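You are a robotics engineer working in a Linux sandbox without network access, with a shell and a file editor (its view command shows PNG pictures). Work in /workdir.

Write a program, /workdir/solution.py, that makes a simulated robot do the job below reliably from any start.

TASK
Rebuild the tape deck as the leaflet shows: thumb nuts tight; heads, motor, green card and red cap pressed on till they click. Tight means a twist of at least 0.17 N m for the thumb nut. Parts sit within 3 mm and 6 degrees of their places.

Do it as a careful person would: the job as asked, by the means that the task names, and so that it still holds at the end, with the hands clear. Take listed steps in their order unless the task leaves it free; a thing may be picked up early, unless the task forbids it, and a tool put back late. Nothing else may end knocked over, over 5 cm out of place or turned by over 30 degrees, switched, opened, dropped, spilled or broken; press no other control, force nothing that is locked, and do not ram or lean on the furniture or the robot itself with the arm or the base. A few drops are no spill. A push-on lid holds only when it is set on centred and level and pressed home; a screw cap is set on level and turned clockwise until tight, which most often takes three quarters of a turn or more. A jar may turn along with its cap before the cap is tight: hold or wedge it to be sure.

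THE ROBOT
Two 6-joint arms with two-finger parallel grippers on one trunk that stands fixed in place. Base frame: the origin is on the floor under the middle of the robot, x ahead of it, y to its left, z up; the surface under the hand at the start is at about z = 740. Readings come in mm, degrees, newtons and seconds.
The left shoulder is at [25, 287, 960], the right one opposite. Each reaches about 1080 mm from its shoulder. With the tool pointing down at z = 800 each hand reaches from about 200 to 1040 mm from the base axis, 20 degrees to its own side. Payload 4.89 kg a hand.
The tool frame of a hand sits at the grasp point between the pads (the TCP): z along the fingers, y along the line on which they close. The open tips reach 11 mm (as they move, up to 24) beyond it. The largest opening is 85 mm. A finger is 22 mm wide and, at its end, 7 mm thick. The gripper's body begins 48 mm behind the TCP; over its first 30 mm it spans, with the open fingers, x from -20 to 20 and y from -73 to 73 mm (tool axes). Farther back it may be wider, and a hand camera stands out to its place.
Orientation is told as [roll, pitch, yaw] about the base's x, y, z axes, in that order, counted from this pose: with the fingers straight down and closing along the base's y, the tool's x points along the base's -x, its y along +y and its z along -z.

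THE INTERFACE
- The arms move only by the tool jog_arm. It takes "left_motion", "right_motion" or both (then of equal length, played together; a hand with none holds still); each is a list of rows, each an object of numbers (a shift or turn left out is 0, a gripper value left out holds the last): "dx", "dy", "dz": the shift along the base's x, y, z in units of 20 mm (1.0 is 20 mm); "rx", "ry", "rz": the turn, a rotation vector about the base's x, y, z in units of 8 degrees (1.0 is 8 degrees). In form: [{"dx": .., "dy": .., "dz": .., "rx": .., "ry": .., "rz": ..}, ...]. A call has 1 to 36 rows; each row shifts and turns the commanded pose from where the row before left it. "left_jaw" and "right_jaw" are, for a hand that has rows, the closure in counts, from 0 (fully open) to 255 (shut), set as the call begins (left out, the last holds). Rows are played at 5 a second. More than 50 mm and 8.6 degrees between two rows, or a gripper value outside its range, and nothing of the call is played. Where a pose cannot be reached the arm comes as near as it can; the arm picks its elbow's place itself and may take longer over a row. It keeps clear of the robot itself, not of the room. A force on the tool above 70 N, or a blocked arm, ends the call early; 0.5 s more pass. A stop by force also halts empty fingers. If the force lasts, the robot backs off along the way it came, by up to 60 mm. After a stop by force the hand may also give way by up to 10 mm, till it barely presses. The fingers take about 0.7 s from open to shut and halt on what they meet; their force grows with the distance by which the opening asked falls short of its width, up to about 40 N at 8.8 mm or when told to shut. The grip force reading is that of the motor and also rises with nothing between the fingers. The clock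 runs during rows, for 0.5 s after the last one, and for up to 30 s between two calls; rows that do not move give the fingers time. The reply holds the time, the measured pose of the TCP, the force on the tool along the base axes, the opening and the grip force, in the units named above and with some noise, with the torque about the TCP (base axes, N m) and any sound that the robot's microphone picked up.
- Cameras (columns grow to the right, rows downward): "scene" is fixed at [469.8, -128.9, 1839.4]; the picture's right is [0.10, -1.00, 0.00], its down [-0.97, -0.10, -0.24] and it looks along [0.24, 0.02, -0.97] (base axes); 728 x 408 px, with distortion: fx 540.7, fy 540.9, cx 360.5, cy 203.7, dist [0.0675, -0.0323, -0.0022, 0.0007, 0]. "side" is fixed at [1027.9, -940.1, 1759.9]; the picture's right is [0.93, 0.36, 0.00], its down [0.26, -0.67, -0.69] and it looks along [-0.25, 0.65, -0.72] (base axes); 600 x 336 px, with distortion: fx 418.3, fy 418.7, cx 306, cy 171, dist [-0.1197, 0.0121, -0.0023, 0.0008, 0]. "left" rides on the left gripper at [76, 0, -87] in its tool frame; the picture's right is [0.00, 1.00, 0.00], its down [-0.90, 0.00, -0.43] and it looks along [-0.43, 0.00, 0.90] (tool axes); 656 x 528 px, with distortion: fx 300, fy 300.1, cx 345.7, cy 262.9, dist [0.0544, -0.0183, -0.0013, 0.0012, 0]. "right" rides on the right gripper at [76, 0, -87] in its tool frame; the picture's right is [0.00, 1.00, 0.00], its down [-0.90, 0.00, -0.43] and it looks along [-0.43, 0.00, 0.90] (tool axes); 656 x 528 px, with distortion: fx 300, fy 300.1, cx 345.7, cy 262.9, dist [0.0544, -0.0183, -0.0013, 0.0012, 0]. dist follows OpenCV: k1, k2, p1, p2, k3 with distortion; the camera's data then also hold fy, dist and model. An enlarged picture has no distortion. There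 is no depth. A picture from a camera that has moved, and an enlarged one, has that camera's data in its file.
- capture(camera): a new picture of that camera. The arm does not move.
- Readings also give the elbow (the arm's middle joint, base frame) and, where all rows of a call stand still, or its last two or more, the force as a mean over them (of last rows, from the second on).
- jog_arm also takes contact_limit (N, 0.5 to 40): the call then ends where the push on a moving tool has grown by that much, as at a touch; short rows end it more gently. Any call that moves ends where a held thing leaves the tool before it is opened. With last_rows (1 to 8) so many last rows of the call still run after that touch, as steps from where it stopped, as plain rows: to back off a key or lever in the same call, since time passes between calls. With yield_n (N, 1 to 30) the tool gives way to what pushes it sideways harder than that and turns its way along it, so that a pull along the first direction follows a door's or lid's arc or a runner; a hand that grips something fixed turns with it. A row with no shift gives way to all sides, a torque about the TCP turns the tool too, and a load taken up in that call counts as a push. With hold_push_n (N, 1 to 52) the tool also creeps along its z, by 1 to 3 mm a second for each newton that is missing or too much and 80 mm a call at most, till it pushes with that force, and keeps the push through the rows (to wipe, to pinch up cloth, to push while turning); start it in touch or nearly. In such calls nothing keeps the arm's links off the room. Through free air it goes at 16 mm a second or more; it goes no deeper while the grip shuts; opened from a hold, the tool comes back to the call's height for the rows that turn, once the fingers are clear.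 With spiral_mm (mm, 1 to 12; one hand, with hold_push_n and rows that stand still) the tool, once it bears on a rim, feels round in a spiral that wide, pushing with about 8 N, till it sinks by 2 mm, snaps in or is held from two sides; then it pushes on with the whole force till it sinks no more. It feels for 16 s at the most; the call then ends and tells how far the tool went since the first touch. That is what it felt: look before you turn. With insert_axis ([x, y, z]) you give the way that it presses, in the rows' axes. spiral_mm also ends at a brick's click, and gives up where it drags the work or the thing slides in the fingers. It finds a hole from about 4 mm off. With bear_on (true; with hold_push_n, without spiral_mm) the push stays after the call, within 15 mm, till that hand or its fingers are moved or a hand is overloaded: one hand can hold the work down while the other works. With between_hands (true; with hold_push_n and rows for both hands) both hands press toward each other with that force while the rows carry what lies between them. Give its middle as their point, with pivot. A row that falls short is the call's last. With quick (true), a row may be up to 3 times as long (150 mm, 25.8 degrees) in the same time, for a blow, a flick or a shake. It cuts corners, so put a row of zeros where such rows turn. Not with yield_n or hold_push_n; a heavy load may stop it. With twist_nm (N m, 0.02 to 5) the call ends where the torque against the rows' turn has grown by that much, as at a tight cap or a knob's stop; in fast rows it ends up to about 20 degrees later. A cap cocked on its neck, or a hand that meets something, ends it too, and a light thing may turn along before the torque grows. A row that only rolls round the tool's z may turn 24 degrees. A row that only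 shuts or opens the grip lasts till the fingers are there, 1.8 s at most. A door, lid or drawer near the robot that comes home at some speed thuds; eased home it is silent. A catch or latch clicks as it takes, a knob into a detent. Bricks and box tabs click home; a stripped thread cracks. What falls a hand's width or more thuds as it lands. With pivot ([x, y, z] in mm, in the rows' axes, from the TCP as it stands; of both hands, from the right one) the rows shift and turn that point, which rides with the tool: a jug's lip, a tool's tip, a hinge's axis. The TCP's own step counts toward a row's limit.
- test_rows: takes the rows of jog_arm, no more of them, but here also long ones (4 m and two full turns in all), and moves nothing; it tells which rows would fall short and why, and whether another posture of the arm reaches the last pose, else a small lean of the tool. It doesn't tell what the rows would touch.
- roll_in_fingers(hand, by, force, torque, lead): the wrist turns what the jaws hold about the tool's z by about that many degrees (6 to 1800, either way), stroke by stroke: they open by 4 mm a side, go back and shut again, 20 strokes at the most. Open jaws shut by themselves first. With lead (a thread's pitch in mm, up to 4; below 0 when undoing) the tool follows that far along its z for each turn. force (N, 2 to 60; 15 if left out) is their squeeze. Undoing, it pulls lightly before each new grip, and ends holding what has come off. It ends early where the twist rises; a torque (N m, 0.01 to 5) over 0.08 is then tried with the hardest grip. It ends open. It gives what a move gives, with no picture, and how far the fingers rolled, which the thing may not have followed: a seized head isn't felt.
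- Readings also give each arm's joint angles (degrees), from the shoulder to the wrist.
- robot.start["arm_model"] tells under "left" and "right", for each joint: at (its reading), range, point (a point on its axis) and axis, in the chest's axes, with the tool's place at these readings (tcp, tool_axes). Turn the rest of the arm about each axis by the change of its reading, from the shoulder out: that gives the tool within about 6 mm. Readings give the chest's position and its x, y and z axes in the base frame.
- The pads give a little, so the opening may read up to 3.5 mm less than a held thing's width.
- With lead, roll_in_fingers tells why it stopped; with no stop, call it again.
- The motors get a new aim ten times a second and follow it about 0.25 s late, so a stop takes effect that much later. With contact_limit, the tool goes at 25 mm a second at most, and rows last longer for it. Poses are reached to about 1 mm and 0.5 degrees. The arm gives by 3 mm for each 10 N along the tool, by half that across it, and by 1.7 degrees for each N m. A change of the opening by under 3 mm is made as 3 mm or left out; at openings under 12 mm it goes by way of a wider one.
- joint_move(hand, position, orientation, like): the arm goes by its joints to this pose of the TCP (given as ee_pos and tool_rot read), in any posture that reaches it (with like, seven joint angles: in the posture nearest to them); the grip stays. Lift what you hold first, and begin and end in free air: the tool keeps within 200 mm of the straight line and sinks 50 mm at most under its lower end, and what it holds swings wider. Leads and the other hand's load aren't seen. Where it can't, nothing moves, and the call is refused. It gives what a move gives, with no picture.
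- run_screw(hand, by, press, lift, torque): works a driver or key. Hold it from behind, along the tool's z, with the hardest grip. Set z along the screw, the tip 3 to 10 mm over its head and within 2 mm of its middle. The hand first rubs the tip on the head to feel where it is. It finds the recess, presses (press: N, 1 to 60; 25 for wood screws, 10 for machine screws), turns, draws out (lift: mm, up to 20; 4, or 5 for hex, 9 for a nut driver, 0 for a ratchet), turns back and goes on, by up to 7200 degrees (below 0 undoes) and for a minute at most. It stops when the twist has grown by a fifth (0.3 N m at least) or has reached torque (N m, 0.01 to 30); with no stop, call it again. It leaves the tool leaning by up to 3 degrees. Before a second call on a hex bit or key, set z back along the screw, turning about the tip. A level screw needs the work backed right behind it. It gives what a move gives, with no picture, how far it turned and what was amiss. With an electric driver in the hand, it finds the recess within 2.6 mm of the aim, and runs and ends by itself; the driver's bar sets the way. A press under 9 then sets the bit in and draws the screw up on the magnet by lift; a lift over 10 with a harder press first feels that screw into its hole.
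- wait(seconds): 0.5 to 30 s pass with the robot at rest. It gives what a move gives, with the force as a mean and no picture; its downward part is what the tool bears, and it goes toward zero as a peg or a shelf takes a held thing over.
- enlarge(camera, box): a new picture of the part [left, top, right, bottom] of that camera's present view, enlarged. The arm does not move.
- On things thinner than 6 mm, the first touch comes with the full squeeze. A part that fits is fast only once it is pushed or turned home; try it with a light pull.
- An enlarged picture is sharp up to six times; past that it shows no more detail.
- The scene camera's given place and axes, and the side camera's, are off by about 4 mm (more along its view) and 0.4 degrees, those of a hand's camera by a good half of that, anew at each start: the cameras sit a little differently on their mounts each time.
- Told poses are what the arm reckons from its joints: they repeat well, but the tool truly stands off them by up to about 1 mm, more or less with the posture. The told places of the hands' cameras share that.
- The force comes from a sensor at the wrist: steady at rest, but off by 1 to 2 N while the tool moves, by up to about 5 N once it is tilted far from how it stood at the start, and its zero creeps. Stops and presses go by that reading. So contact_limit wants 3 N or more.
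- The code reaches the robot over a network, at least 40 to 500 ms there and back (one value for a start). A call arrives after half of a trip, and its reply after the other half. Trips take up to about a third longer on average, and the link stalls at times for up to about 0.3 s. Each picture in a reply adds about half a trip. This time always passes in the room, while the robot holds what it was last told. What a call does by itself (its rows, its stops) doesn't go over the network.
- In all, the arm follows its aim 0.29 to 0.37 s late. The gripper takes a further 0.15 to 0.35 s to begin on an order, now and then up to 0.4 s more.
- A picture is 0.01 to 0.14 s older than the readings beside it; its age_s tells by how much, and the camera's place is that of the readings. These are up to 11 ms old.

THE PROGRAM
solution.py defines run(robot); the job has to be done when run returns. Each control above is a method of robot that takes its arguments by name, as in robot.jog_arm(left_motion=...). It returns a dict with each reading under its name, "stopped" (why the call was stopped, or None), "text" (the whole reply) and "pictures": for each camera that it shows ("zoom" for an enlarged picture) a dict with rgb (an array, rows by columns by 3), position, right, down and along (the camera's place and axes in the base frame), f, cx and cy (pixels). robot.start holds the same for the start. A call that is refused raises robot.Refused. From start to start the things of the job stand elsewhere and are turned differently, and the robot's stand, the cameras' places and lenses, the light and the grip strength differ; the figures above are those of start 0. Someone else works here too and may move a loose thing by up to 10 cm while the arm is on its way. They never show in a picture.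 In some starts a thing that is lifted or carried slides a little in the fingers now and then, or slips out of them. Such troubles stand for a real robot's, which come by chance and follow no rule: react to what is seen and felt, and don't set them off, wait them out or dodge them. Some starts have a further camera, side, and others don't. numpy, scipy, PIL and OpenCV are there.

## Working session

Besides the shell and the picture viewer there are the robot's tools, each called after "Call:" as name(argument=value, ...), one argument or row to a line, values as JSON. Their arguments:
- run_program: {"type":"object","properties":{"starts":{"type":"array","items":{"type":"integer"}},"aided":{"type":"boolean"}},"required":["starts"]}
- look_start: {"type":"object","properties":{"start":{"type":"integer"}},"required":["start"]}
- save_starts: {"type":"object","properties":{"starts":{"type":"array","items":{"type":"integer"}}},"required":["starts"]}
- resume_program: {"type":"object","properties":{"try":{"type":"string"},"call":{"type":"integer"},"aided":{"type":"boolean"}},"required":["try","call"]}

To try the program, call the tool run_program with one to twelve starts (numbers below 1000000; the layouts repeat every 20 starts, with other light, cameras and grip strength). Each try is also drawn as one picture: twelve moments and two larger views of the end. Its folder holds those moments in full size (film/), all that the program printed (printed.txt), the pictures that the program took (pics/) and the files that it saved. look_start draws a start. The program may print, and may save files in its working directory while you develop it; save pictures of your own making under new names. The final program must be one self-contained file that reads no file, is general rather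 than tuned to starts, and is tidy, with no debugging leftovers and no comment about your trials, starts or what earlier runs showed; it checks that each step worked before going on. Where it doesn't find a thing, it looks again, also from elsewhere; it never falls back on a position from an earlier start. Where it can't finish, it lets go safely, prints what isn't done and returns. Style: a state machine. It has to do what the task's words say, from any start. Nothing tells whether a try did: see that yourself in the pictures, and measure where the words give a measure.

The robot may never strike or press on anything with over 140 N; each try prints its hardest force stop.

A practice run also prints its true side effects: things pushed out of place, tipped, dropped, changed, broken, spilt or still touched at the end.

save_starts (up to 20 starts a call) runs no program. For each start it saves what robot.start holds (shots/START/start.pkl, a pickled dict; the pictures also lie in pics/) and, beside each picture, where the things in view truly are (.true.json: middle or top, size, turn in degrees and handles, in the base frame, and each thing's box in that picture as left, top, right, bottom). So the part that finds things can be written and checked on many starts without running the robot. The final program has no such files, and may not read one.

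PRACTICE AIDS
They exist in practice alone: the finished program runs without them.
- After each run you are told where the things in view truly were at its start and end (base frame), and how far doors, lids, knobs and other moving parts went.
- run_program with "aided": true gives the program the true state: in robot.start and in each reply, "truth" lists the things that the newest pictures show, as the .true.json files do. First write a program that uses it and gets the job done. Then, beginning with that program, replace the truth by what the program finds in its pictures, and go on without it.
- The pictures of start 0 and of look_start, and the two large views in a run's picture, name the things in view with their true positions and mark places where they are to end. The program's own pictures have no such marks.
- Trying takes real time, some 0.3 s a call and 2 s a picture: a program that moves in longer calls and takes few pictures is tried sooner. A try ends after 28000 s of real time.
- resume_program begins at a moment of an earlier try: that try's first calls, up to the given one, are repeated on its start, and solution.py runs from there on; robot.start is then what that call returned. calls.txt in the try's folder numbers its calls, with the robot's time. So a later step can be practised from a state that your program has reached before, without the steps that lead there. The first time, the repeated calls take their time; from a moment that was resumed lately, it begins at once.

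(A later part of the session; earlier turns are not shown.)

```bash
cd /workdir && cat src/40_scene.py src/50_arm.py
```

```text
# ---------------------------------------------------------------- the scene

GRID_CORNER, GRID_SIZE = np.array([200.0, -800.0]), (1100, 1600)
LEVEL = (20, 20, 1e-4, 1e-4, 1e-4, 20)


class Trouble(Exception):
    """Something did not go as planned."""


@dataclass(eq=False)
class Thing:
    kind: Kind
    pose: np.ndarray
    likeness: float = 0.0

    @property
    def middle(self):
        return apply(self.pose, self.kind.shape.middle)

    @property
    def upright(self):
        return self.pose[2, 2] > 0.95

    @property
    def standing(self):
        """Whether it stands on the table as it will stand on the deck."""
        return self.pose[2, 2] > 0.9999 and abs(self.pose[2, 3] - TABLE) < 0.1


def placements(things):
    return [(thing.kind.shape, thing.pose) for thing in things]


def from_above(view, mask, height):
    """A mask of the view, cast on the level grid of 1 mm cells at this height."""
    lens = np.array([[view.focal, 0, view.centre[0]], [0, view.focal, view.centre[1]], [0, 0, 1]])
    plane = np.c_[[0, 1, 0], [1, 0, 0], (*GRID_CORNER, height) - view.eye]
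    return cv2.warpPerspective(mask.astype(np.uint8), lens @ view.camera[:3, :3].T @ plane, GRID_SIZE[::-1],
                               flags=cv2.INTER_NEAREST | cv2.WARP_INVERSE_MAP) > 0


def chart(views, height, known=()):
    """For each cell, how many views show it, and how many of them show it as bare table."""
    seen, bare = np.zeros((2, *GRID_SIZE), np.uint8)
    for view in views:
        clear = ~view.silhouette((view.gripper, view.tool), *known, grow=5 * view.focal / (view.eye[2] - TABLE))
        seen += from_above(view, clear, height)
        bare += from_above(view, clear & ~view.foreign, height)
    return seen, bare


def patches(mask, smallest):
    """The outlines, in the base frame, of the mask's patches of at least this area."""
    outlines = cv2.findContours(mask.astype(np.uint8), cv2.RETR_EXTERNAL, cv2.CHAIN_APPROX_NONE)[0]
    return [np.float32(outline[:, 0, ::-1] + GRID_CORNER) for outline in outlines
            if cv2.contourArea(outline) >= smallest]


def cells(points):
    """Points of the base frame as the corners of a polygon on the grid."""
    return (np.asarray(points)[:, :2] - GRID_CORNER)[:, ::-1].round().astype(np.int32)


def on_grid(points):
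    """The index, into a grid, of the cells under the points."""
    return tuple(np.clip(cells(points)[:, ::-1], 0, np.subtract(GRID_SIZE, 1)).T)


def rectangle(outline):
    """The middle, the length, the width and the heading of the rectangle round an outline."""
    middle, (length, width), yaw = cv2.minAreaRect(outline)
    return (middle, length, width, yaw) if length > width else (middle, width, length, yaw + 90)


def best_views(views, points, others=(), share=0.8):
    """The views that show that share of the points, the best first."""
    middle = points.mean(0)
    shown = [(view.inside(view.project(points)[0]) & view.unblocked(points, others)).mean() for view in views]
    sharp = [view.focal * (view.eye[2] - middle[2]) / np.sum((view.eye - middle) ** 2) for view in views]
    return [views[i] for i in np.argsort(-np.power(shown, 4) * sharp) if shown[i] >= share]


def likeness(view, kind, pose, others, covered):
    """How well the picture bears out such a part there, from 0 to about 1: by its edges, by its
    colour, and by the table showing round it but not through it."""
    per_mm = view.per_mm(apply(pose, kind.shape.middle))
    body = view.silhouette((kind.shape, pose))
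    away = cv2.distanceTransform((~body).astype(np.uint8), cv2.DIST_L2, 3)
    if (body & ~covered).sum() <= 0.3 * body.sum():
        return 0.0
    rim, body = (away > 2) & (away < 3 + 2 * per_mm) & ~covered, body & ~covered
    outline = view.foreign[body].mean() - (view.foreign[rim].mean() if rim.any() else 0)
    colour = min(1.0, view.tinted(kind.colour[:3])[body].mean() / kind.colour[3])
    edges = support([view], kind.shape, pose, others, max(0.5, 1.2 / per_mm))
    return float(np.sqrt(colour) * (outline + edges) / 2)


class Patch:
    """Something on the table, in a coarse picture that is 1 on it, -1 on the bare table and 0
    where the view is blocked."""

    def __init__(self, view, outline, covered):
        self.view = view
        self.spot, self.length, _, self.direction = rectangle(outline)
        middle = np.array([*self.spot, TABLE + 8])
        self.scale = 1 / view.per_mm(middle)
        self.size = int(2 * self.length + 50)
        self.corner = view.project(middle)[0] - self.size / 2 / self.scale
        self.picture = self.crop(np.where(covered, 0, np.where(view.foreign, 1, -1)))
        own = np.zeros(self.picture.shape, np.uint8)
        cv2.fillPoly(own, [self.pixels(np.c_[outline, np.full(len(outline), middle[2])]).astype(np.int32)], 1)
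        self.own = cv2.dilate(own, disc(7)) > 0

    def crop(self, image):
        return cv2.warpAffine(np.float32(image), np.c_[np.eye(2), -self.corner] * self.scale, (self.size,) * 2)

    def pixels(self, points):
        return (self.view.project(points)[0] - self.corner) * self.scale

    def match(self, shape, pose):
        """Slides the shape's silhouette over the patch; returns the best score and its pose."""
        solids = [self.pixels(apply(pose, solid)) for solid in shape.solids]
        low, high = np.vstack(solids).min(0) - 6, np.vstack(solids).max(0) + 7
        body = np.zeros((high - low)[::-1].astype(int), np.uint8)
        if max(body.shape) > self.size:
            return -1.0, pose
        for solid in solids:
            cv2.fillConvexPoly(body, cv2.convexHull(np.int32((solid - low - 0.5) * 8 + 4)), 1, shift=3)
        rim = cv2.dilate(body, disc(5)) - cv2.dilate(body, disc(2))
        scores = cv2.matchTemplate(np.where(self.own, self.picture, np.minimum(self.picture, 0)),
                                   np.float32(body / body.sum() - rim / rim.sum()) / 2, cv2.TM_CCORR)
        _, score, _, at = cv2.minMaxLoc(scores)
        middle = apply(pose, shape.middle)
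        ray = self.view.ray(self.view.project(middle)[0] + (at - low) / self.scale)
        return score, shift(*(self.view.eye + ray * (middle[2] - self.view.eye[2]) / ray[2] - middle)) @ pose

    def guesses(self, kind):
        """The poses in which such a part would best make this patch."""
        extent = np.ptp(kind.shape.outline, axis=0)
        tinted = self.crop(self.view.tinted(kind.colour[:3]))[self.own].sum()
        if extent[0] > 1.8 * self.length + 10 or tinted < 0.2 * kind.colour[3] * extent[0] * extent[1]:
            return []
        guesses = []
        for rest in (STANDING, *kind.rests):
            yaws = range(0, 360, 10) if rest[2, 2] < 0.5 else [0] if kind.round else range(0, 180, 10)
            matches = [self.match(kind.shape, kind.resting(rest, self.spot, yaw))
                       for yaw in ([self.direction] if kind is BAR else yaws)]
            peaks = [(score, kind, pose) for i, (score, pose) in enumerate(matches)
                     if score >= max(matches[(i + near) % len(matches)][0] for near in range(-3, 4))]
            guesses += sorted(peaks, key=lambda peak: -peak[0])[:4]
        return guesses


def recognise(views, outline, kinds, others):
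    """The likeliest part of these kinds that lies within the outline, if any is likely. Shade and
    glare spoil the colours, so in doubt the next view is asked."""
    things = []
    for view in views:
        covered = view.silhouette((view.gripper, view.tool), *others, grow=3)
        patch = Patch(view, outline, covered)
        guesses = sorted((guess for kind in kinds for guess in patch.guesses(kind)), key=lambda guess: -guess[0])
        for match, kind, pose in guesses:
            if match > guesses[0][0] - 0.3:
                pose = fit([view], kind.shape, pose, LEVEL, others=others)
                things.append(Thing(kind, pose, likeness(view, kind, pose, others, covered)))
        if any(thing.likeness > 0.72 for thing in things):
            break
    return max((thing for thing in things if thing.likeness > 0.45), key=lambda thing: thing.likeness, default=None)


def unknown_thing(outline):
    middle, length, width, yaw = rectangle(outline)
    return Thing(Kind("unknown thing", Shape(boxes=[block(length / 2, width / 2, 0, 25)], step=5.0)),
                 placed(turn("z", yaw), (*middle, TABLE)))


class Scene:
    """What is known of the table: the deck, the leaflet, the mounted and the loose things."""

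    def __init__(self, views):
        _, bare = chart(views, TABLE + 4)
        outlines = patches(cv2.morphologyEx(np.minimum(bare, 1), cv2.MORPH_OPEN, disc(8)), 20000)
        if not outlines:
            raise Trouble("the table is not in sight")
        table = np.zeros(GRID_SIZE, np.uint8)
        cv2.fillConvexPoly(table, cv2.convexHull(cells(np.vstack(outlines))), 1)
        self.table = cv2.erode(table, disc(9)) > 0
        self.mounted = []
        self.loose = []
        self.deck = self.find_deck(views)
        self.leaflet = self._find_leaflet(views)

    def _large_patches(self, views, height):
        seen, bare = chart(views, height)
        solid = cv2.morphologyEx(np.uint8(self.table & (seen > 0) & (bare == 0)), cv2.MORPH_CLOSE, disc(4))
        return [rectangle(outline) for outline in patches(cv2.morphologyEx(solid, cv2.MORPH_OPEN, disc(40)), 1)]

    def find_deck(self, views):
        """The deck's pose, wherever it stands in these views."""
        guesses = []
        for middle, length, width, yaw in self._large_patches(views, TABLE + PLATE - 2):
            if abs(length - 270) < 35 and abs(width - 190) < 35:
                near = sorted(views, key=lambda view: distance(view.eye, middle))[:6]
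                for flip in (0, 180):
                    pose = placed(turn("z", yaw + flip), (*middle, TABLE + PLATE))
                    for view in near:
                        found = fit([view], DECK, pose, LEVEL, reaches=(8, 6, 4, 2))
                        guesses.append((support([view], DECK, found, self.on_deck(found), 1.2), pose, found))
        if not guesses:
            raise Trouble("the chassis is not in sight")
        pose = max(guesses, key=lambda guess: sum(other[0] for other in guesses if other[1] is guess[1]))[1]
        return fit(sorted(views, key=lambda view: distance(view.eye, pose[:3, 3]))[:6], DECK, pose, LEVEL,
                   reaches=(8, 6, 4, 3, 2))

    def _find_leaflet(self, views):
        for middle, length, width, yaw in self._large_patches(views, TABLE + 4):
            if length > 350:
                back = turn("z", yaw + (90 if np.sin(np.radians(yaw)) < 0 else -90))
                return placed(back, (*middle, TABLE)) @ shift(-width / 2, 0, 0)
        raise Trouble("the leaflet is not in sight")

    def on_deck(self, deck):
        """The (shape, pose) pairs of the mounted parts, for this pose of the deck."""
        return [(step.kind.shape, deck @ shift(*step.place)) for step in self.mounted]

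    def fixtures(self):
        """The (shape, pose) pairs of the deck, of what is mounted on it and of the leaflet."""
        return [(DECK, self.deck), *self.on_deck(self.deck), (LEAFLET, self.leaflet)]

    def notice(self, views, spot=(0, 0), reach=np.inf):
        """Renews the loose things within reach of the spot, as far as these views show them."""
        deck = self.fixtures()[:-1]
        kinds = dict.fromkeys(step.kind for step in STEPS if step not in self.mounted)
        self.loose = [thing for thing in self.loose if distance(thing.middle, spot) > reach
                      or not best_views(views, apply(thing.pose, thing.kind.shape.outline), deck)]
        for dissent in (0, 0.5, 0.5):       # shiny parts mirror the table in some views
            known = placements(self.loose)
            seen, bare = chart(views, TABLE + 8, self.fixtures() + known)
            solid = np.uint8(self.table & (seen > 0) & (bare <= dissent * seen))
            solid = cv2.morphologyEx(solid, cv2.MORPH_CLOSE, disc(2))
            unknown = []
            for outline in patches(cv2.morphologyEx(solid, cv2.MORPH_OPEN, disc(3)), 50):
                middle = outline.mean(0)
                border = np.c_[middle + 1.2 * (outline - middle), np.full(len(outline), TABLE + 8)]
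                showing = best_views(views, border[::len(border) // 12], deck, 0.5)
                if showing and distance(middle, spot) < reach:
                    near = [pair for pair in known if distance(pair[1][:3, 3], middle) < pair[0].radius + 80]
                    thing = recognise(showing[:3], outline, kinds, deck + near)
                    (self.loose if thing else unknown).append(thing or unknown_thing(outline))
            if dissent and len(self.loose) == len(known):
                break
        self.loose += unknown

    def refit_deck(self, view, others):
        """Corrects the deck's pose by a close view; tells whether the view bears it out."""
        others = self.on_deck(self.deck) + others
        for reaches in ((2, 1.4, 1, 0.7, 0.7), (8, 6, 4, 3, 2, 1.4, 1, 0.7)):
            deck = fit([view], DECK, self.deck, (5, 5, 0.05, 1e-4, 1e-4, 1), others=others, reaches=reaches)
            if support([view], DECK, deck, others) > 0.5:
                self.deck = deck
                return True
        return False

    def rise(self, view, step):
        """How far above its place the view shows a step's part on its pin; None if it is not there."""
        shape, place, others = step.kind.shape, self.deck @ shift(*step.place), self.fixtures()[:-1]
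        poses = [fit([view], shape, raised(place, height), (0.2, 0.2, 3, 1e-4, 1e-4, 3), others=others)
                 for height in np.arange(0, step.length + 2, 3.5)]
        supports = [support([view], shape, pose, others) for pose in poses]
        best = int(np.argmax(np.add(supports, 0.1 * (np.arange(len(poses)) == 0))))
        trace("rise", view, step, poses, supports, best, others)
        return poses[best][2, 3] - place[2, 3] if supports[best] > 0.25 else None

# ---------------------------------------------------------------- the arms

JAW_OPENINGS = (0, 8.8, 18.4, 31.3, 45.2, 58.5, 72.4, 85.3)
JAW_COUNTS = (255, 230, 200, 160, 120, 80, 40, 0)
OPEN = 85.0
LONGEST_STRETCH = 815.0


class Link:
    """The robot, and what it has read last."""

    def __init__(self, robot):
        self.robot = robot
        self.readings = dict(robot.start)
        self.clicked = False

    def call(self, control, **arguments):
        try:
            reply = getattr(self.robot, control)(**arguments)
        except self.robot.Refused as refusal:
            raise Trouble(f"{control} was refused: {refusal}") from None
        self.readings.update(reply)
        self.clicked |= any(line.startswith("heard") and ("snap" in line or "click" in line)
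                            for line in reply["text"].splitlines())
        return reply


@dataclass
class Posture:
    """The arm's elbow and wrist joints, how far it is stretched and how far its hand is twisted."""
    joints: np.ndarray
    stretch: float
    azimuth: float
    twist: float


class Arm:
    def __init__(self, link, name):
        self.link, self.name = link, name
        self.side = 1 if name == "left" else -1
        self.base = np.array([60.0, 420.0 * self.side, 960.0])
        self.lens = link.readings["pictures"][name]
        camera = shift(*self.lens["position"])
        camera[:3, :3] = np.array([self.lens[axis] for axis in ("right", "down", "along")]).T
        camera[:3, :3] = Rotation.from_matrix(camera[:3, :3]).as_matrix()
        self.mount = inverse(self.pose) @ camera
        self.parking = tool_pose((420, 650 * self.side, 1080), 0)

    def reading(self, name):
        return self.link.readings[f"{self.name}_{name}"]

    @property
    def pose(self):
        pose = shift(*self.reading("ee_pos"))
        pose[:3, :3] = Rotation.from_euler("xyz", self.reading("tool_rot"), degrees=True).as_matrix()
        return pose @ FINGERS_DOWN

    @property
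    def opening(self):
        return self.reading("opening")

    def posture(self, pose):
        """How the arm stands when the tool has this pose, if it can."""
        along = pose[:3, 2]
        wrist = pose[:3, 3] - 242 * along
        away = distance(wrist, self.base)
        if away < 250:
            return None
        azimuth = np.radians(heading(wrist - self.base)) + self.side * np.arcsin(134 / away)
        ahead, aside = turn("z", np.degrees(azimuth))[:3, :2].T
        outward = np.cross(along, aside)
        outward /= np.linalg.norm(outward)
        inner = wrist - 100 * outward + 127 * self.side * aside
        out, up = (inner - self.base) @ ahead, inner[2] - self.base[2]
        stretch = float(np.hypot(out, up))
        twist = np.degrees(np.arctan2(np.cross(outward, pose[:3, 0]) @ along, -outward @ pose[:3, 0]))
        if not 200 < stretch < LONGEST_STRETCH or abs(twist) > 170 or abs(along @ aside) > 0.9:
            return None
        rise = np.arctan2(up, out) + np.arccos((stretch ** 2 + 425 ** 2 - 392 ** 2) / (850 * stretch))
        elbow = self.base + 425 * (np.cos(rise) * ahead + np.sin(rise) * UP)
        joints = np.array([elbow, inner, wrist - 100 * outward, wrist + 15 * outward])
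        return Posture(joints, stretch, float(np.degrees(azimuth)), float(twist))

    def _attitude(self, pose):
        """The tool's lean, and its yaw as counted without passing the wrist's stop."""
        lean = lean_of(-pose[:3, 2])
        facing = heading(pose[:3, 3] - 242 * pose[:3, 2] - self.base) + 12 * self.side
        return lean, facing + wrap(heading(-(spin(-lean) @ pose)[:3, 0]) - facing)

    def line(self, start, goal, pace=40.0):
        """The poses of the rows that lead straight from one pose to another."""
        (lean, yaw), (last_lean, last_yaw) = self._attitude(start), self._attitude(goal)
        run, tip = goal[:3, 3] - start[:3, 3], last_lean - lean
        count = int(max(np.linalg.norm(run) / pace, (np.linalg.norm(tip) + abs(last_yaw - yaw)) / 8)) + 1
        return [placed(spin(lean + share * tip) @ turn("z", yaw + share * (last_yaw - yaw)) @ FINGERS_DOWN,
                       start[:3, 3] + share * run) for share in np.arange(1, count + 1) / count]

    def jog(self, rows, **options):
        return self.link.call("jog_arm", **{f"{self.name}_motion": rows}, **options)

    def play(self, poses, **options):
        """Goes through the poses and comes to rest; returns why it was stopped, if it was."""
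        rows = []
        for start, end in zip([self.pose, *poses], poses):
            step = *(end[:3, 3] - start[:3, 3]) / 20, *rotation_between(start, end) / 8
            rows.append(dict(zip(("dx", "dy", "dz", "rx", "ry", "rz"), map(float, step))))
        rows.append({})
        for first in range(0, len(rows), 36):
            stopped = self.jog(rows[first:first + 36], **options)["stopped"]
            if stopped:
                return stopped
        return None

    def follow(self, poses, **options):
        """Goes a way on which nothing is expected to be met."""
        stopped = self.play(poses, **options)
        if stopped:
            raise Trouble(f"the {self.name} arm was {stopped}")

    def move(self, goal, pace=40.0, **options):
        self.follow(self.line(self.pose, goal, pace), **options)

    def settle(self, goal):
        """Corrects what is left of the way to the goal; the arm ignores steps of under a millimetre."""
        for _ in range(2):
            if (distance(self.pose[:3, 3], goal[:3, 3]) > 0.35
                    or np.linalg.norm(rotation_between(self.pose, goal)) > 0.4):
                self.play([raised(goal, 4), goal])

    def press(self, force, wiggle=0.0):
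        """Pushes along the tool, going twice round a circle of this radius. Under a push the arm
        gives outwards; that, and any force from the side, is made up for."""
        felt, inward = np.array(self.reading("wrist_force")), heading(self.base - self.pose[:3, 3])
        centre = 0.15 * felt[:2] + 0.045 * (force - felt[2]) * turn("z", inward)[:2, 0]
        circle = [centre + wiggle * turn("z", inward + angle)[:2, 0] for angle in range(0, 720, 60) if wiggle]
        steps = np.diff([0 * centre, *circle, centre], axis=0) / 20
        rows = [{"dx": float(dx), "dy": float(dy)} for dx, dy in steps]
        self.jog([{}] * 3 + rows + [{}] * max(2, 6 - len(rows)), hold_push_n=force)

    def jaws(self, opening):
        """The option of a move that sets the fingers to this opening."""
        return {f"{self.name}_jaw": int(round(np.interp(opening, JAW_OPENINGS, JAW_COUNTS)))}

    def set_fingers(self, opening):
        self.jog([{}, {}], **self.jaws(opening))

    def enlarge(self, box):
        picture = self.link.call("enlarge", camera=self.name, box=[int(side) for side in box])
        return View(picture["pictures"]["zoom"], self.pose, self.mount, self.opening)

    def look_at(self, points):
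        """An enlarged view that holds the points, as far as the camera sees them."""
        local = apply(inverse(self.pose @ self.mount), points)
        flat = local[:, :2] / np.maximum(local[:, 2:], 20)
        size = np.array(self.lens["rgb"].shape[1::-1])
        bulge = 1 + self.lens["dist"][0] * np.minimum((flat ** 2).sum(1, keepdims=True), 1)
        pixels = np.clip(flat * bulge * self.lens["f"] + (self.lens["cx"], self.lens["cy"]), 0, size)
        half = size / 2 * np.clip((np.ptp(pixels, axis=0) / size).max(), 1 / 6, 0.95)
        middle = np.clip((pixels.min(0) + pixels.max(0)) / 2, half, size - half)
        return self.enlarge([*(middle - half), *(middle + half)])
```

```bash
cd /workdir && cat src/60_plan.py src/65_hunt.py devrun.py
```

```text
# ---------------------------------------------------------------- planning

HOVER = 95.0
STEEPEST = 66.0         # of the tool's lean
SHORT = 20.0            # the cap is too small to be turned right onto a rest; so far short it is let go
SWINGS = (0, *(sign * swing for swing in range(15, 70, 10) for sign in (1, -1)))
# Where the fingers have no room: how far to each side of the part they open, and how far the
# hand keeps aside and back.
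GRIPS = [(gap, aside, back) for back in (0, 4) for aside in (0, 7, -7) for gap in (6.0, 3.5)]
BALL = np.array([direction / np.linalg.norm(direction) for direction in np.array(
    np.meshgrid(*[(-2, -1, 0, 1, 2)] * 2, (-2, -1, 0))).reshape(3, -1).T if np.abs(direction).max() == 2])


def surface(box, step):
    """Points all over a box."""
    spans = [np.linspace(low, high, int((high - low) / step) + 2) for low, high in np.reshape(box, (3, 2))]
    points = np.array(np.meshgrid(*spans)).reshape(3, -1).T
    return points[((points == points.min(0)) | (points == points.max(0))).any(1)]


@cache
def hand_points(opening):
    """Points all over the hand and its camera, in the tool's frame."""
    boxes = [*gripper_boxes(opening), (62, 97, -20, 20, -117, -81), (-55, -31, -16, 16, -122, -80)]
    body = [(40 * np.cos(angle), 40 * np.sin(angle), z)
            for angle in np.arange(24) * np.pi / 12 for z in range(-95, -240, -12)]
    return np.vstack([body, *(surface(box, 4 if box[5] > 0 else 7) for box in boxes)])


class Space:
    """How high things stand at each cell of the table, for telling where a hand has room."""

    def __init__(self, obstacles):
        self.heights = np.full(GRID_SIZE, TABLE, np.float32)
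        solids = [apply(pose, solid) for shape, pose in obstacles for solid in shape.solids]
        for solid in sorted(solids, key=lambda solid: solid[:, 2].max()):
            cv2.fillConvexPoly(self.heights, cv2.convexHull(cells(solid)), float(solid[:, 2].max()))
        self.tight, self.wide = (cv2.dilate(self.heights, disc(margin)) for margin in (2, 7))

    def clearances(self, points):
        """How far the points are above the things, these being widened a little and a good deal."""
        at = on_grid(points)
        return (points[:, 2] - self.tight[at]).min(), (points[:, 2] - self.wide[at]).min()

    def room(self, arm, pose, opening, load=np.zeros((0, 3))):
        """The arm's posture and the clearances of arm, hand and load, or None if out of reach."""
        posture = arm.posture(pose)
        if posture is None:
            return None
        elbow, inner = posture.joints[:2]
        joints = np.vstack([posture.joints, *(inner + share * (elbow - inner) for share in (0.15, 0.3, 0.5))])
        limbs = (joints[:, None] + 52 * BALL).reshape(-1, 3)
        return posture, *self.clearances(np.vstack([apply(pose, hand_points(int(opening))), apply(pose, load), limbs]))

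    def cost(self, arm, pose, opening, rise=HOVER):
        """How awkward it is to come down to this pose; infinite if that cannot be done."""
        above = arm.posture(raised(pose, rise))
        room = above and self.room(arm, pose, opening)
        if not room or room[1] < 0.7:
            return np.inf
        posture, _, wide = room
        return (2 * (wide < 0.7) + max(0, max(posture.stretch, above.stretch) - 770) / 20
                + abs(posture.twist) / 300 + max(0, abs(posture.twist) - 140) / 15)

    def route(self, arm, goal, opening, load=np.zeros((0, 3))):
        """The rows of a free way from where the tool is to the goal."""
        start = arm.pose
        for rise in (0, 30, 70, 120, 200):
            height = max(start[2, 3], goal[2, 3]) + rise
            first, last = (raised(pose, height - pose[2, 3]) for pose in (start, goal))
            for back in (0, 120, 250):
                corners = [start, *(shift(*(back * (arm.base - pose[:3, 3]) * (1, 1, 0)
                                            / distance(arm.base, pose[:3, 3]))) @ pose for pose in (first, last)), goal]
                legs = [leg for leg in zip(corners, corners[1:]) if not np.allclose(*leg, atol=0.01)]
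                rooms = (self.room(arm, pose, opening, load) for leg in legs for pose in arm.line(*leg, 12))
                if all(room and room[2] > 6 for room in rooms):
                    return [pose for leg in legs for pose in arm.line(*leg)]
        raise Trouble(f"the {arm.name} arm has no free way")


def grasp(kind, tool, *poses):
    """The pose, in a part's frame, at which a tool that is turned so holds the part, and the width
    between the pads. The fingertips keep off the floor in each of the part's given poses."""
    across, closing, along = tool[:3, :3].T
    width = 2 * kind.waist if abs(closing[2]) > 0.5 else kind.widths[-1 if abs(closing[1]) > 0.5 else 0]
    if not kind.rests or all(pose[2, 2] > 0.9 for pose in poses):
        slope = abs(across[2])
        edge = np.clip(2.5 / max(slope, 1e-6), 4, 11)
        tip = (kind.hold + edge * slope) * UP + (11 - edge) * across * np.sign(across[2])
    else:
        tip, ups = kind.waist * UP + 6 * along, np.array([pose[2, :3] for pose in poses])
        lifts = (kind.shape.outline @ ups.T).min(0) + 1.5 + 11 * np.abs(ups @ across) - ups @ tip
        tip += np.linalg.lstsq(ups, np.maximum(lifts, 0), rcond=0.3)[0]
    return placed(tool, tip - fingertip(width) * along), width


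def sidewise(kind, swings):
    """The tool's turns, in a part's frame, for closing on its sides, swung so far from its axis."""
    return [tool_pose((0, 0, 0), angle, swing) for angle in range(0, 360, 15 if kind.round else 90) for swing in swings]


ENDWISE = [turn("z", angle) @ turn("x", side) @ FINGERS_DOWN for angle in range(0, 360, 15) for side in (90, -90)]


@dataclass
class Plan:
    """An arm takes a thing with the tool at pick, and sets it down with the tool at put."""
    cost: float
    arm: Arm
    thing: Thing
    width: float
    opening: float
    pick: np.ndarray
    put: np.ndarray = None
    mounts: bool = False


class Planner:
    """Finds how a loose thing gets to its place: at once, or by way of a free spot on the table."""

    def __init__(self, scene, arms, thing, step):
        self.scene, self.arms, self.thing, self.step = scene, arms, thing, step
        self.space = Space(scene.fixtures() + placements(other for other in scene.loose if other is not thing))
        self.seats = [seat for arm in arms for seat in self._seats(arm)]

    def _seats(self, arm):
        """The ways in which this arm can hold the part at its place."""
        kind, place = self.step.kind, self.scene.deck @ shift(*self.step.place)
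        for tool in sidewise(kind, [0]):
            tool, width = grasp(kind, tool)
            tool = tool @ shift(kind.off_centre, 0, 0)
            cost = self.space.cost(arm, place @ tool, width + 6, self.step.hover)
            if cost < np.inf and width < 70:
                yield Plan(cost, arm, self.thing, width, width + 6, place @ tool)

    def picks(self, arm, pose, tools, grips, rest=STANDING):
        """The ways in which this arm can take the part from that pose to that rest, the best first."""
        kind, picks = self.thing.kind, []
        for tool in tools:
            tool, width = grasp(kind, tool, pose, rest)
            tool = pose @ tool @ shift(kind.off_centre, 0, 0)
            lean, slope = lean_in(tool), abs(tool[2, 1])
            if lean > STEEPEST or width > 70 or not arm.posture(tool):
                continue
            turning = np.linalg.norm(rotation_between(arm.pose, tool)) / 200
            for gap, aside, back in grips:
                pick = tool @ shift(aside, 0, -back)
                cost = self.space.cost(arm, pick, width + 2 * gap) if 20 * slope < gap else np.inf
                if cost < np.inf:
                    cost += 6 - gap + abs(aside) / 2 + back + 15 * slope + turning + (lean / 30) ** 2
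                    picks.append(Plan(cost, arm, self.thing, width, width + 2 * gap, pick))
                    break
        return sorted(picks, key=lambda pick: pick.cost)

    def direct(self, pose):
        tools = sidewise(self.thing.kind, [0])
        plans = [replace(pick, cost=pick.cost + seat.cost + distance(arm.pose[:3, 3], pose[:3, 3]) / 500,
                         put=seat.pick, mounts=True)
                 for arm in {seat.arm for seat in self.seats} for pick in self.picks(arm, pose, tools, GRIPS[:2])
                 for seat in self.seats if seat.arm is arm and seat.width == pick.width]
        return min(plans, key=lambda plan: plan.cost, default=None)

    def _spots(self):
        """Free spots on the table, those least out of the way first."""
        free = (self.space.heights <= TABLE) & self.scene.table
        room = cv2.distanceTransform(free.astype(np.uint8), cv2.DIST_L2, 5)[::25, ::25]
        room -= self.thing.kind.shape.radius
        spots = np.argwhere(room > 22) * 25 + GRID_CORNER
        place = apply(self.scene.deck, self.step.place)
        ways = sum(np.linalg.norm(spots - end[:2], axis=1) for end in (self.thing.middle, place))
        costs = ways / 300 + np.maximum(0, 50 - room[room > 22]) / 15
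        return [(costs[i], spots[i]) for i in np.argsort(costs)]

    def _ways(self, pose, tools, grips, rests):
        """The best picks, each with the part's pose in the hand, that turn the thing onto one of these rests."""
        kind, ways = self.thing.kind, {}
        for arm, tool, rest in product(self.arms, tools, rests):
            if kind.round:
                rest = rest @ turn("z", -90 - heading(tool[:3, 2]))
            lean = lean_in(rest @ tool)
            for pick in self.picks(arm, pose, [tool], grips, rest) if lean < STEEPEST else ():
                held, cost = inverse(pick.pick) @ pose, pick.cost + (lean / 30) ** 2
                hand = apply(kind.resting(rest, (0, 0), 0) @ inverse(held), hand_points(int(pick.width + 10)))
                key = arm, *np.round((rest @ tool)[2, :3], 1), round(rest[2, 2])
                if hand[:, 2].min() > TABLE + 0.7 and (key not in ways or cost < ways[key][0].cost):
                    ways[key] = replace(pick, cost=cost), held, rest
        return sorted(ways.values(), key=lambda way: way[0].cost)[:10]

    def _by_table(self, ways, onward=None):
        """The best plan that sets the thing down in one of these ways, at a spot from which onward
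        finds a next move."""
        best = None
        for detour, spot in self._spots() if ways else ():
            if best and detour + ways[0][0].cost + 0.5 > best.cost:
                break
            plans = []
            for (pick, held, rest), yaw in product(ways, range(0, 360, 30)):
                goal = self.thing.kind.resting(rest, spot, yaw)
                put = goal @ inverse(held)
                cost = pick.cost + detour + self.space.cost(pick.arm, put, pick.width + 10)
                plans.append((replace(pick, cost=cost, put=put), goal))
            for plan, goal in sorted(plans, key=lambda entry: entry[0].cost)[:8]:
                if plan.cost < (best.cost if best else np.inf) and (not onward or onward(goal)):
                    best = plan
        return best

    def stand_up(self, pose):
        kind = self.thing.kind
        if kind is CAP and pose[2, 2] < 0.9:
            return self._by_table(self._ways(pose, sidewise(kind, (-85, 85)), GRIPS, [turn("x", SHORT)]))
        return self._by_table(self._ways(pose, sidewise(kind, SWINGS), GRIPS, [STANDING]), self.direct)

    def lay_down(self, pose):
        kind = self.thing.kind
        if kind is CAP and pose[2, 2] < -0.9:
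            return self._by_table(self._ways(pose, sidewise(kind, (-175, 175)), GRIPS, [turn("x", 90 + SHORT)]))
        rests = [rest @ turn("z", half) for rest in kind.rests for half in ((0,) if kind.round else (0, 180))]
        ways = self._ways(pose, sidewise(kind, range(-150, 151, 10)) + ENDWISE, GRIPS, rests)
        return self._by_table(ways, lambda goal: self._ways(goal, sidewise(kind, (-45, 45)), GRIPS[:1], [STANDING]))

    def plan(self):
        """The next move of the thing, or None if no hand can take it where it lies."""
        pose = self.thing.pose
        return (self.thing.standing and self.direct(pose)) or self.stand_up(pose) or self.lay_down(pose)


# ---------------------------------------------------------------- finding a part that has fallen

def attitudes(kind):
    """Turns of which one comes near any way in which such a part may lie."""
    if kind is BAR:
        return [turn("z", yaw) @ turn("y", pitch) @ turn("x", roll)
                for yaw, pitch, roll in product(range(0, 180, 3), range(-16, 17, 8), (0, 90))]
    either_way_up = kind in (PINCH_ROLLER, GUIDE_ROLLER)
    return [turn("z", yaw) @ turn("x", tilt) @ turn("z", roll) for tilt in range(0, 91 if either_way_up else 181, 18)
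            for yaw in np.linspace(0, 360, max(1, round(20 * np.sin(np.radians(tilt)))), endpoint=False)
            for roll in ([0] if kind.round else range(0, 180, 20))]


def lattice(centre, reach, step, floors):
    """Points round the centre at which a part's middle may be, if things stand as high as floors."""
    points = np.mgrid[-reach:reach:step, -reach:reach:step, 4:70:2 * step].reshape(3, -1).T + (*centre[:2], TABLE)
    return points[points[:, 2] > 3 + floors[on_grid(points)]]


def evidence(views, kind, pose, others):
    """How well the pictures bear out such a part there: by its edges, by its colour, and by no
    table showing through it."""
    scores = []
    for view in views:
        body = view.silhouette((kind.shape, pose))
        colour, solid = ((mask & body).sum() / max(body.sum(), 1) for mask in (view.tinted(kind.colour[:3]), view.foreign))
        tolerance = max(0.5, 1.2 / view.per_mm(apply(pose, kind.shape.middle)))
        scores.append(np.sqrt(min(1.0, colour / kind.colour[3]) * solid) * support([view], kind.shape, pose, others, tolerance))
    return float(np.mean(scores))


def hunt(views, kind, spot, reach, others):
    """The likeliest such part within reach of the spot, however it lies and whatever it lies on."""
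    shape, guesses = kind.shape, []
    floors = cv2.morphologyEx(Space(others).heights, cv2.MORPH_OPEN, disc(4))

    def afloat(pose):
        outline = apply(pose, shape.outline)
        return (outline[:, 2] > floors[on_grid(outline)] - 3).mean()

    points = lattice(spot, reach, 3, floors)
    votes = np.mean([view.colouring(kind, points) for view in views], 0)
    while len(votes) and votes.max() > 0.4:
        centre = points[votes.argmax()]
        votes[np.abs(points - centre)[:, :2].max(1) < 21] = 0
        middles = lattice(centre, 24, max(1.0, shape.radius / 16), floors)
        colour = np.sqrt(np.mean([view.colouring(kind, middles) for view in views], 0))
        middles, colour = middles[colour > 0.6], colour[colour > 0.6]
        for attitude in attitudes(kind) if len(middles) else ():
            pose = placed(attitude, middles[colour.argmax()]) @ shift(*-shape.middle)
            scores = colour * np.mean([view.resemblance(shape, pose, middles) for view in views], 0)
            pose = placed(attitude, middles[scores.argmax()]) @ shift(*-shape.middle)
            guesses.append((scores.max() * afloat(pose), pose))
    poses = [fit(views, shape, pose, (5, 5, 5, 15, 15, 15), others=others, reaches=(3, 2, 2, 1.4, 1, 1, 0.7))
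             for _, pose in sorted(guesses, key=lambda guess: -guess[0])[:30]]
    things = [Thing(kind, pose, evidence(views, kind, pose, others) * afloat(pose)) for pose in poses]
    for thing in things[:]:
        if thing.upright and abs(thing.pose[2, 3] - TABLE) < 5:
            pose = fit(views, shape, kind.resting(STANDING, thing.middle, heading(thing.pose[:3, 0])), LEVEL, others=others)
            things.append(Thing(kind, pose, 1.1 * evidence(views, kind, pose, others)))
    trace("hunt", views, kind, spot, reach, others, things)
    return max((thing for thing in things if thing.likeness > 0.35), key=lambda thing: thing.likeness, default=None)
"""dev hooks: tracing, checkpoints"""
import sys,os,pickle,time,traceback
sys.path.insert(0,'/workdir')
import numpy as np,cv2
import sol,dbg
from sol import *
np.set_printoptions(precision=2,suppress=True,linewidth=200)
N=[0];calls=[0];JOB=[None]
def save(name,im):
    N[0]+=1;os.makedirs('dbg',exist_ok=True);cv2.imwrite('dbg/%03d_%s.jpg'%(N[0],name.replace(' ','_')),im,[1,88]);return N[0]
def keep(view,**k):
    os.makedirs('views',exist_ok=True)
    pickle.dump(dict(pic=dict(rgb=view.rgb.astype(np.uint8),f=view.focal,cx=view.centre[0],cy=view.centre[1]),tool=view.tool,mount=inverse(view.tool)@view.camera,opening=view.opening,**k),open('views/%03d.pkl'%N[0],'wb'))
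def diff(a,b): return np.r_[b[:3,3]-a[:3,3],rotation_between(a,b)]
def P(*a): print(*a,file=LOG,flush=True)
def T(p): return '(%.0f,%.0f,%.0f y%.0f l%.0f)'%(*p[:3,3],heading(-p[:3,0]),np.degrees(np.arcsin(np.clip(p[2,0],-1,1))))
def read(job):
    a=job.arm;r=job.link.readings
    extra=[l for l in r['text'].split('\n') if not l.startswith(('left_','right_','time_s','chest','heard','left joints','right joints','stopped'))]
    return 'open %.1f grip %.0f F %s M %s stop=%s %s'%(a.opening,a.reading('grip_force'),a.reading('wrist_force'),a.reading('moment'),r['stopped'],extra)
def state_of(job):
    sc=job.scene
    if sc is None: return None
    kn=lambda t:(t.kind.name,t.pose,t.kind.shape.outline.max(0),t.likeness)
    return dict(table=np.packbits(sc.table),deck=sc.deck,leaflet=sc.leaflet,mounted=[STEPS.index(s) for s in sc.mounted],loose=[kn(t) for t in sc.loose],mounts=[a.mount for a in job.arms],todo=[STEPS.index(s) for s in job.todo],lens=job.arms[0].lens)
def restore(job,S):
    sc=Scene.__new__(Scene);job.scene=sc;K={k.name:k for k in KINDS}
    sc.table=np.unpackbits(S['table']).reshape(GRID_SIZE)>0;sc.deck=S['deck'];sc.leaflet=S['leaflet'];sc.mounted=[STEPS[i] for i in S['mounted']]
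    sc.loose=[Thing(K.get(n) or Kind('unknown thing',Shape(boxes=[block(r[0],r[1],0,25)])),p,*l) for n,p,r,*l in S['loose'] if n!='unknown'];job.todo=[STEPS[i] for i in S['todo']]
    for a,m in zip(job.arms,S['mounts']): a.mount=m
def trace(what,job,*a):
    if what=='rise':
        v=job;step,poses,sup,best,oth=a;n=save('rise '+step.kind.name,dbg.overlay(v,[(step.kind.shape,poses[best])],oth));keep(v,what='rise',step=STEPS.index(step),state=state_of(JOB[0]))
        P('  #%d rise'%n,' '.join('%s%.1f:%.2f'%('*'*(i==best),p[2,3]-764-step.place[2],s) for i,(p,s) in enumerate(zip(poses,sup)) if i<4 or i==best));return
    if what=='hunt':
        vs=job;kind,spot,reach,oth,things=a;things=sorted(things,key=lambda t:-t.likeness);ns=[]
        for v in vs: ns.append(save('hunt',dbg.overlay(v,[(kind.shape,t.pose) for t in things[:1]],oth)));keep(v,what='wide',kind=kind.name,spot=spot,reach=reach,state=state_of(JOB[0]),truth=JOB[0].link.readings.get('truth'))
        seen=[]
        for t in things:
            if all(np.linalg.norm(t.middle-q.middle)>3 or t.pose[:3,2]@q.pose[:3,2]<.95 for q in seen): seen.append(t)
        P('  #%d hunt'%ns[0],' | '.join('%s %s %.2f'%(t.middle.round(),t.pose[:3,2],t.likeness) for t in seen[:3]));return
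    if what=='trouble': P('  TROUBLE',a[0],read(job) if job.plan else '');return
    if what=='state':
        nm=a[0].__name__
        P('== %s [%s] call %d t=%.0f real=%.0f'%(nm,job.step.kind.name if job.todo else '',calls[0],job.link.readings['time_s'],time.time()-T0))
        if nm=='choose' and job.held is None: os.makedirs('ck',exist_ok=True);pickle.dump(state_of(job),open('ck/%d.pkl'%calls[0],'wb'))
    elif what=='scene':
        vs=a[0]
        if len(vs)==1:
            n=save('scene',dbg.overlay(vs[0],placements(job.scene.loose)));keep(vs[0],state=state_of(job),what='scene')
            P('  #%d'%n,[(t.kind.name[:9]+('' if t.upright else '_'),round(t.likeness,2)) for t in job.scene.loose if vs[0].inside(vs[0].project(t.middle)[0])])
        else: P('  ',[(t.kind.name[:9]+('' if t.upright else '_'),t.middle[:2].round().tolist(),round(t.likeness,2)) for t in job.scene.loose])
    elif what=='calibrated':
        arm,vs=a;nom=np.eye(4);q=np.radians(25.47);nom[:3,:3]=np.array([[0,1,0],[-np.cos(q),0,-np.sin(q)],[-np.sin(q),0,np.cos(q)]]).T;nom[:3,3]=[76,0,-87]
        P('  mount',arm.name,diff(nom,arm.mount),'deck',job.scene.deck[:3,3],round(heading(job.scene.deck[:,0]),2),'support',np.array([support([v],DECK,job.scene.deck) for v in vs]))
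        for v in vs: P('     resid',diff(job.scene.deck,fit([v],DECK,job.scene.deck,(3,3,3,1e-4,1e-4,1))));save('cal',dbg.overlay(v,[(DECK,job.scene.deck)]));keep(v,deck=job.scene.deck,what='cal',arm=arm.name)
    elif what=='fit':
        v,items=a[:2];n=save('fit '+job.step.kind.name,dbg.overlay(v,items));keep(v,what='fit',kind=job.step.kind.name,poses=[p for s,p in items],state=state_of(job))
        P('  #%d fit'%n,items[0][1][:3,3],'support',[round(support([v],s,p),2) for s,p in items],*a[2:])
    elif what=='plan':
        p=job.plan;P('  plan',p.arm.name,'%.1f w%.0f'%(p.cost,p.width),T(p.pick),T(p.put),'mounts' if p.mounts else 'aside')
    elif what=='read': P('  ',a[0],read(job))
    elif what=='held':
        v,before=a[:2];sh=job.step.kind.shape;n=save('held '+job.step.kind.name,dbg.overlay(v,[(sh,v.tool@job.held)]));keep(v,what='held',kind=job.step.kind.name,before=before,held=job.held,state=state_of(job))
        P('  #%d held'%n,job.held[:3,3],'change',diff(before,job.held),'support %.2f'%support([v],sh,v.tool@job.held),*a[2:])
    elif what=='deck':
        v,before=a[:2];oth=[(job.step.kind.shape,v.tool@job.held),*job.scene.fixtures()[1:-1]] if job.held is not None else job.scene.fixtures()[1:-1]+[(job.step.kind.shape,job.scene.deck@shift(*job.step.place))]
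        n=save('deck',dbg.overlay(v,[(DECK,job.scene.deck)],oth));pl=shift(*job.step.place)
        P('  #%d deck change'%n,diff(before@pl,job.scene.deck@pl),'support %.2f'%support([v],DECK,job.scene.deck,oth))
    elif what=='prerelease':
        if job.held is None: return
        v=job.arm.look_at(around(apply(job.scene.deck,job.step.place),90));d0=job.scene.deck
        oth=job.scene.on_deck(d0)+[(job.step.kind.shape,v.tool@job.held)];d=fit([v],DECK,d0,(5,5,.05,1e-4,1e-4,1),others=oth)
        n=save('pre',dbg.overlay(v,[(DECK,d),oth[-1]],oth[:-1]));keep(v,what='pre',kind=job.step.kind.name,held=job.held,state=state_of(job))
        P('  #%d pre'%n,(inverse(d@shift(*job.step.place))@v.tool@job.held)[:3,3],'support %.2f'%support([v],DECK,d,oth))
    elif what=='seat': P('  ',a[1],'off',diff(a[0],job.arm.pose),read(job))
    else: P('  ',what,*a)
sol.trace=trace
_call=Link.call
def call(self,control,**k):
    calls[0]+=1;r=_call(self,control,**k)
    snd=[l for l in r['text'].split('\n') if l.startswith('heard')]
    if snd: P('   SOUND',calls[0],snd)
    return r
Link.call=call
_vi=View.__init__
def vi(self,picture,tool,mount,opening): _vi(self,picture,tool,mount,opening);self.opening=opening
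View.__init__=vi
def main(robot,resume=None,body=None,skip=(),after=None):
    global LOG,T0
    LOG=open('log.txt','w');T0=time.time();P('wall',time.strftime('%H:%M:%S'))
    try:
        if resume:
            S=pickle.load(open('/workdir/runs/%s/ck/%d.pkl'%resume,'rb'));calls[0]=resume[1]
            robot.start.setdefault('pictures',{})
            for h in HANDS: robot.start['pictures'][h]=S['lens']
            job=Job(robot);restore(job,S);sv=job.survey
            def first(): job.survey=sv;return job.choose
            job.survey=first
        else: job=Job(robot)
        JOB[0]=job;job.todo=[s for s in job.todo if STEPS.index(s) not in skip]
        body(job) if body else job.run()
        if after: after(job)
        import resource;P('END real=%.0f wall=%s mem=%d'%(time.time()-T0,time.strftime('%H:%M:%S'),resource.getrusage(0).ru_maxrss/1000))
    except Exception:
        P(traceback.format_exc());print(traceback.format_exc()[-600:])
```

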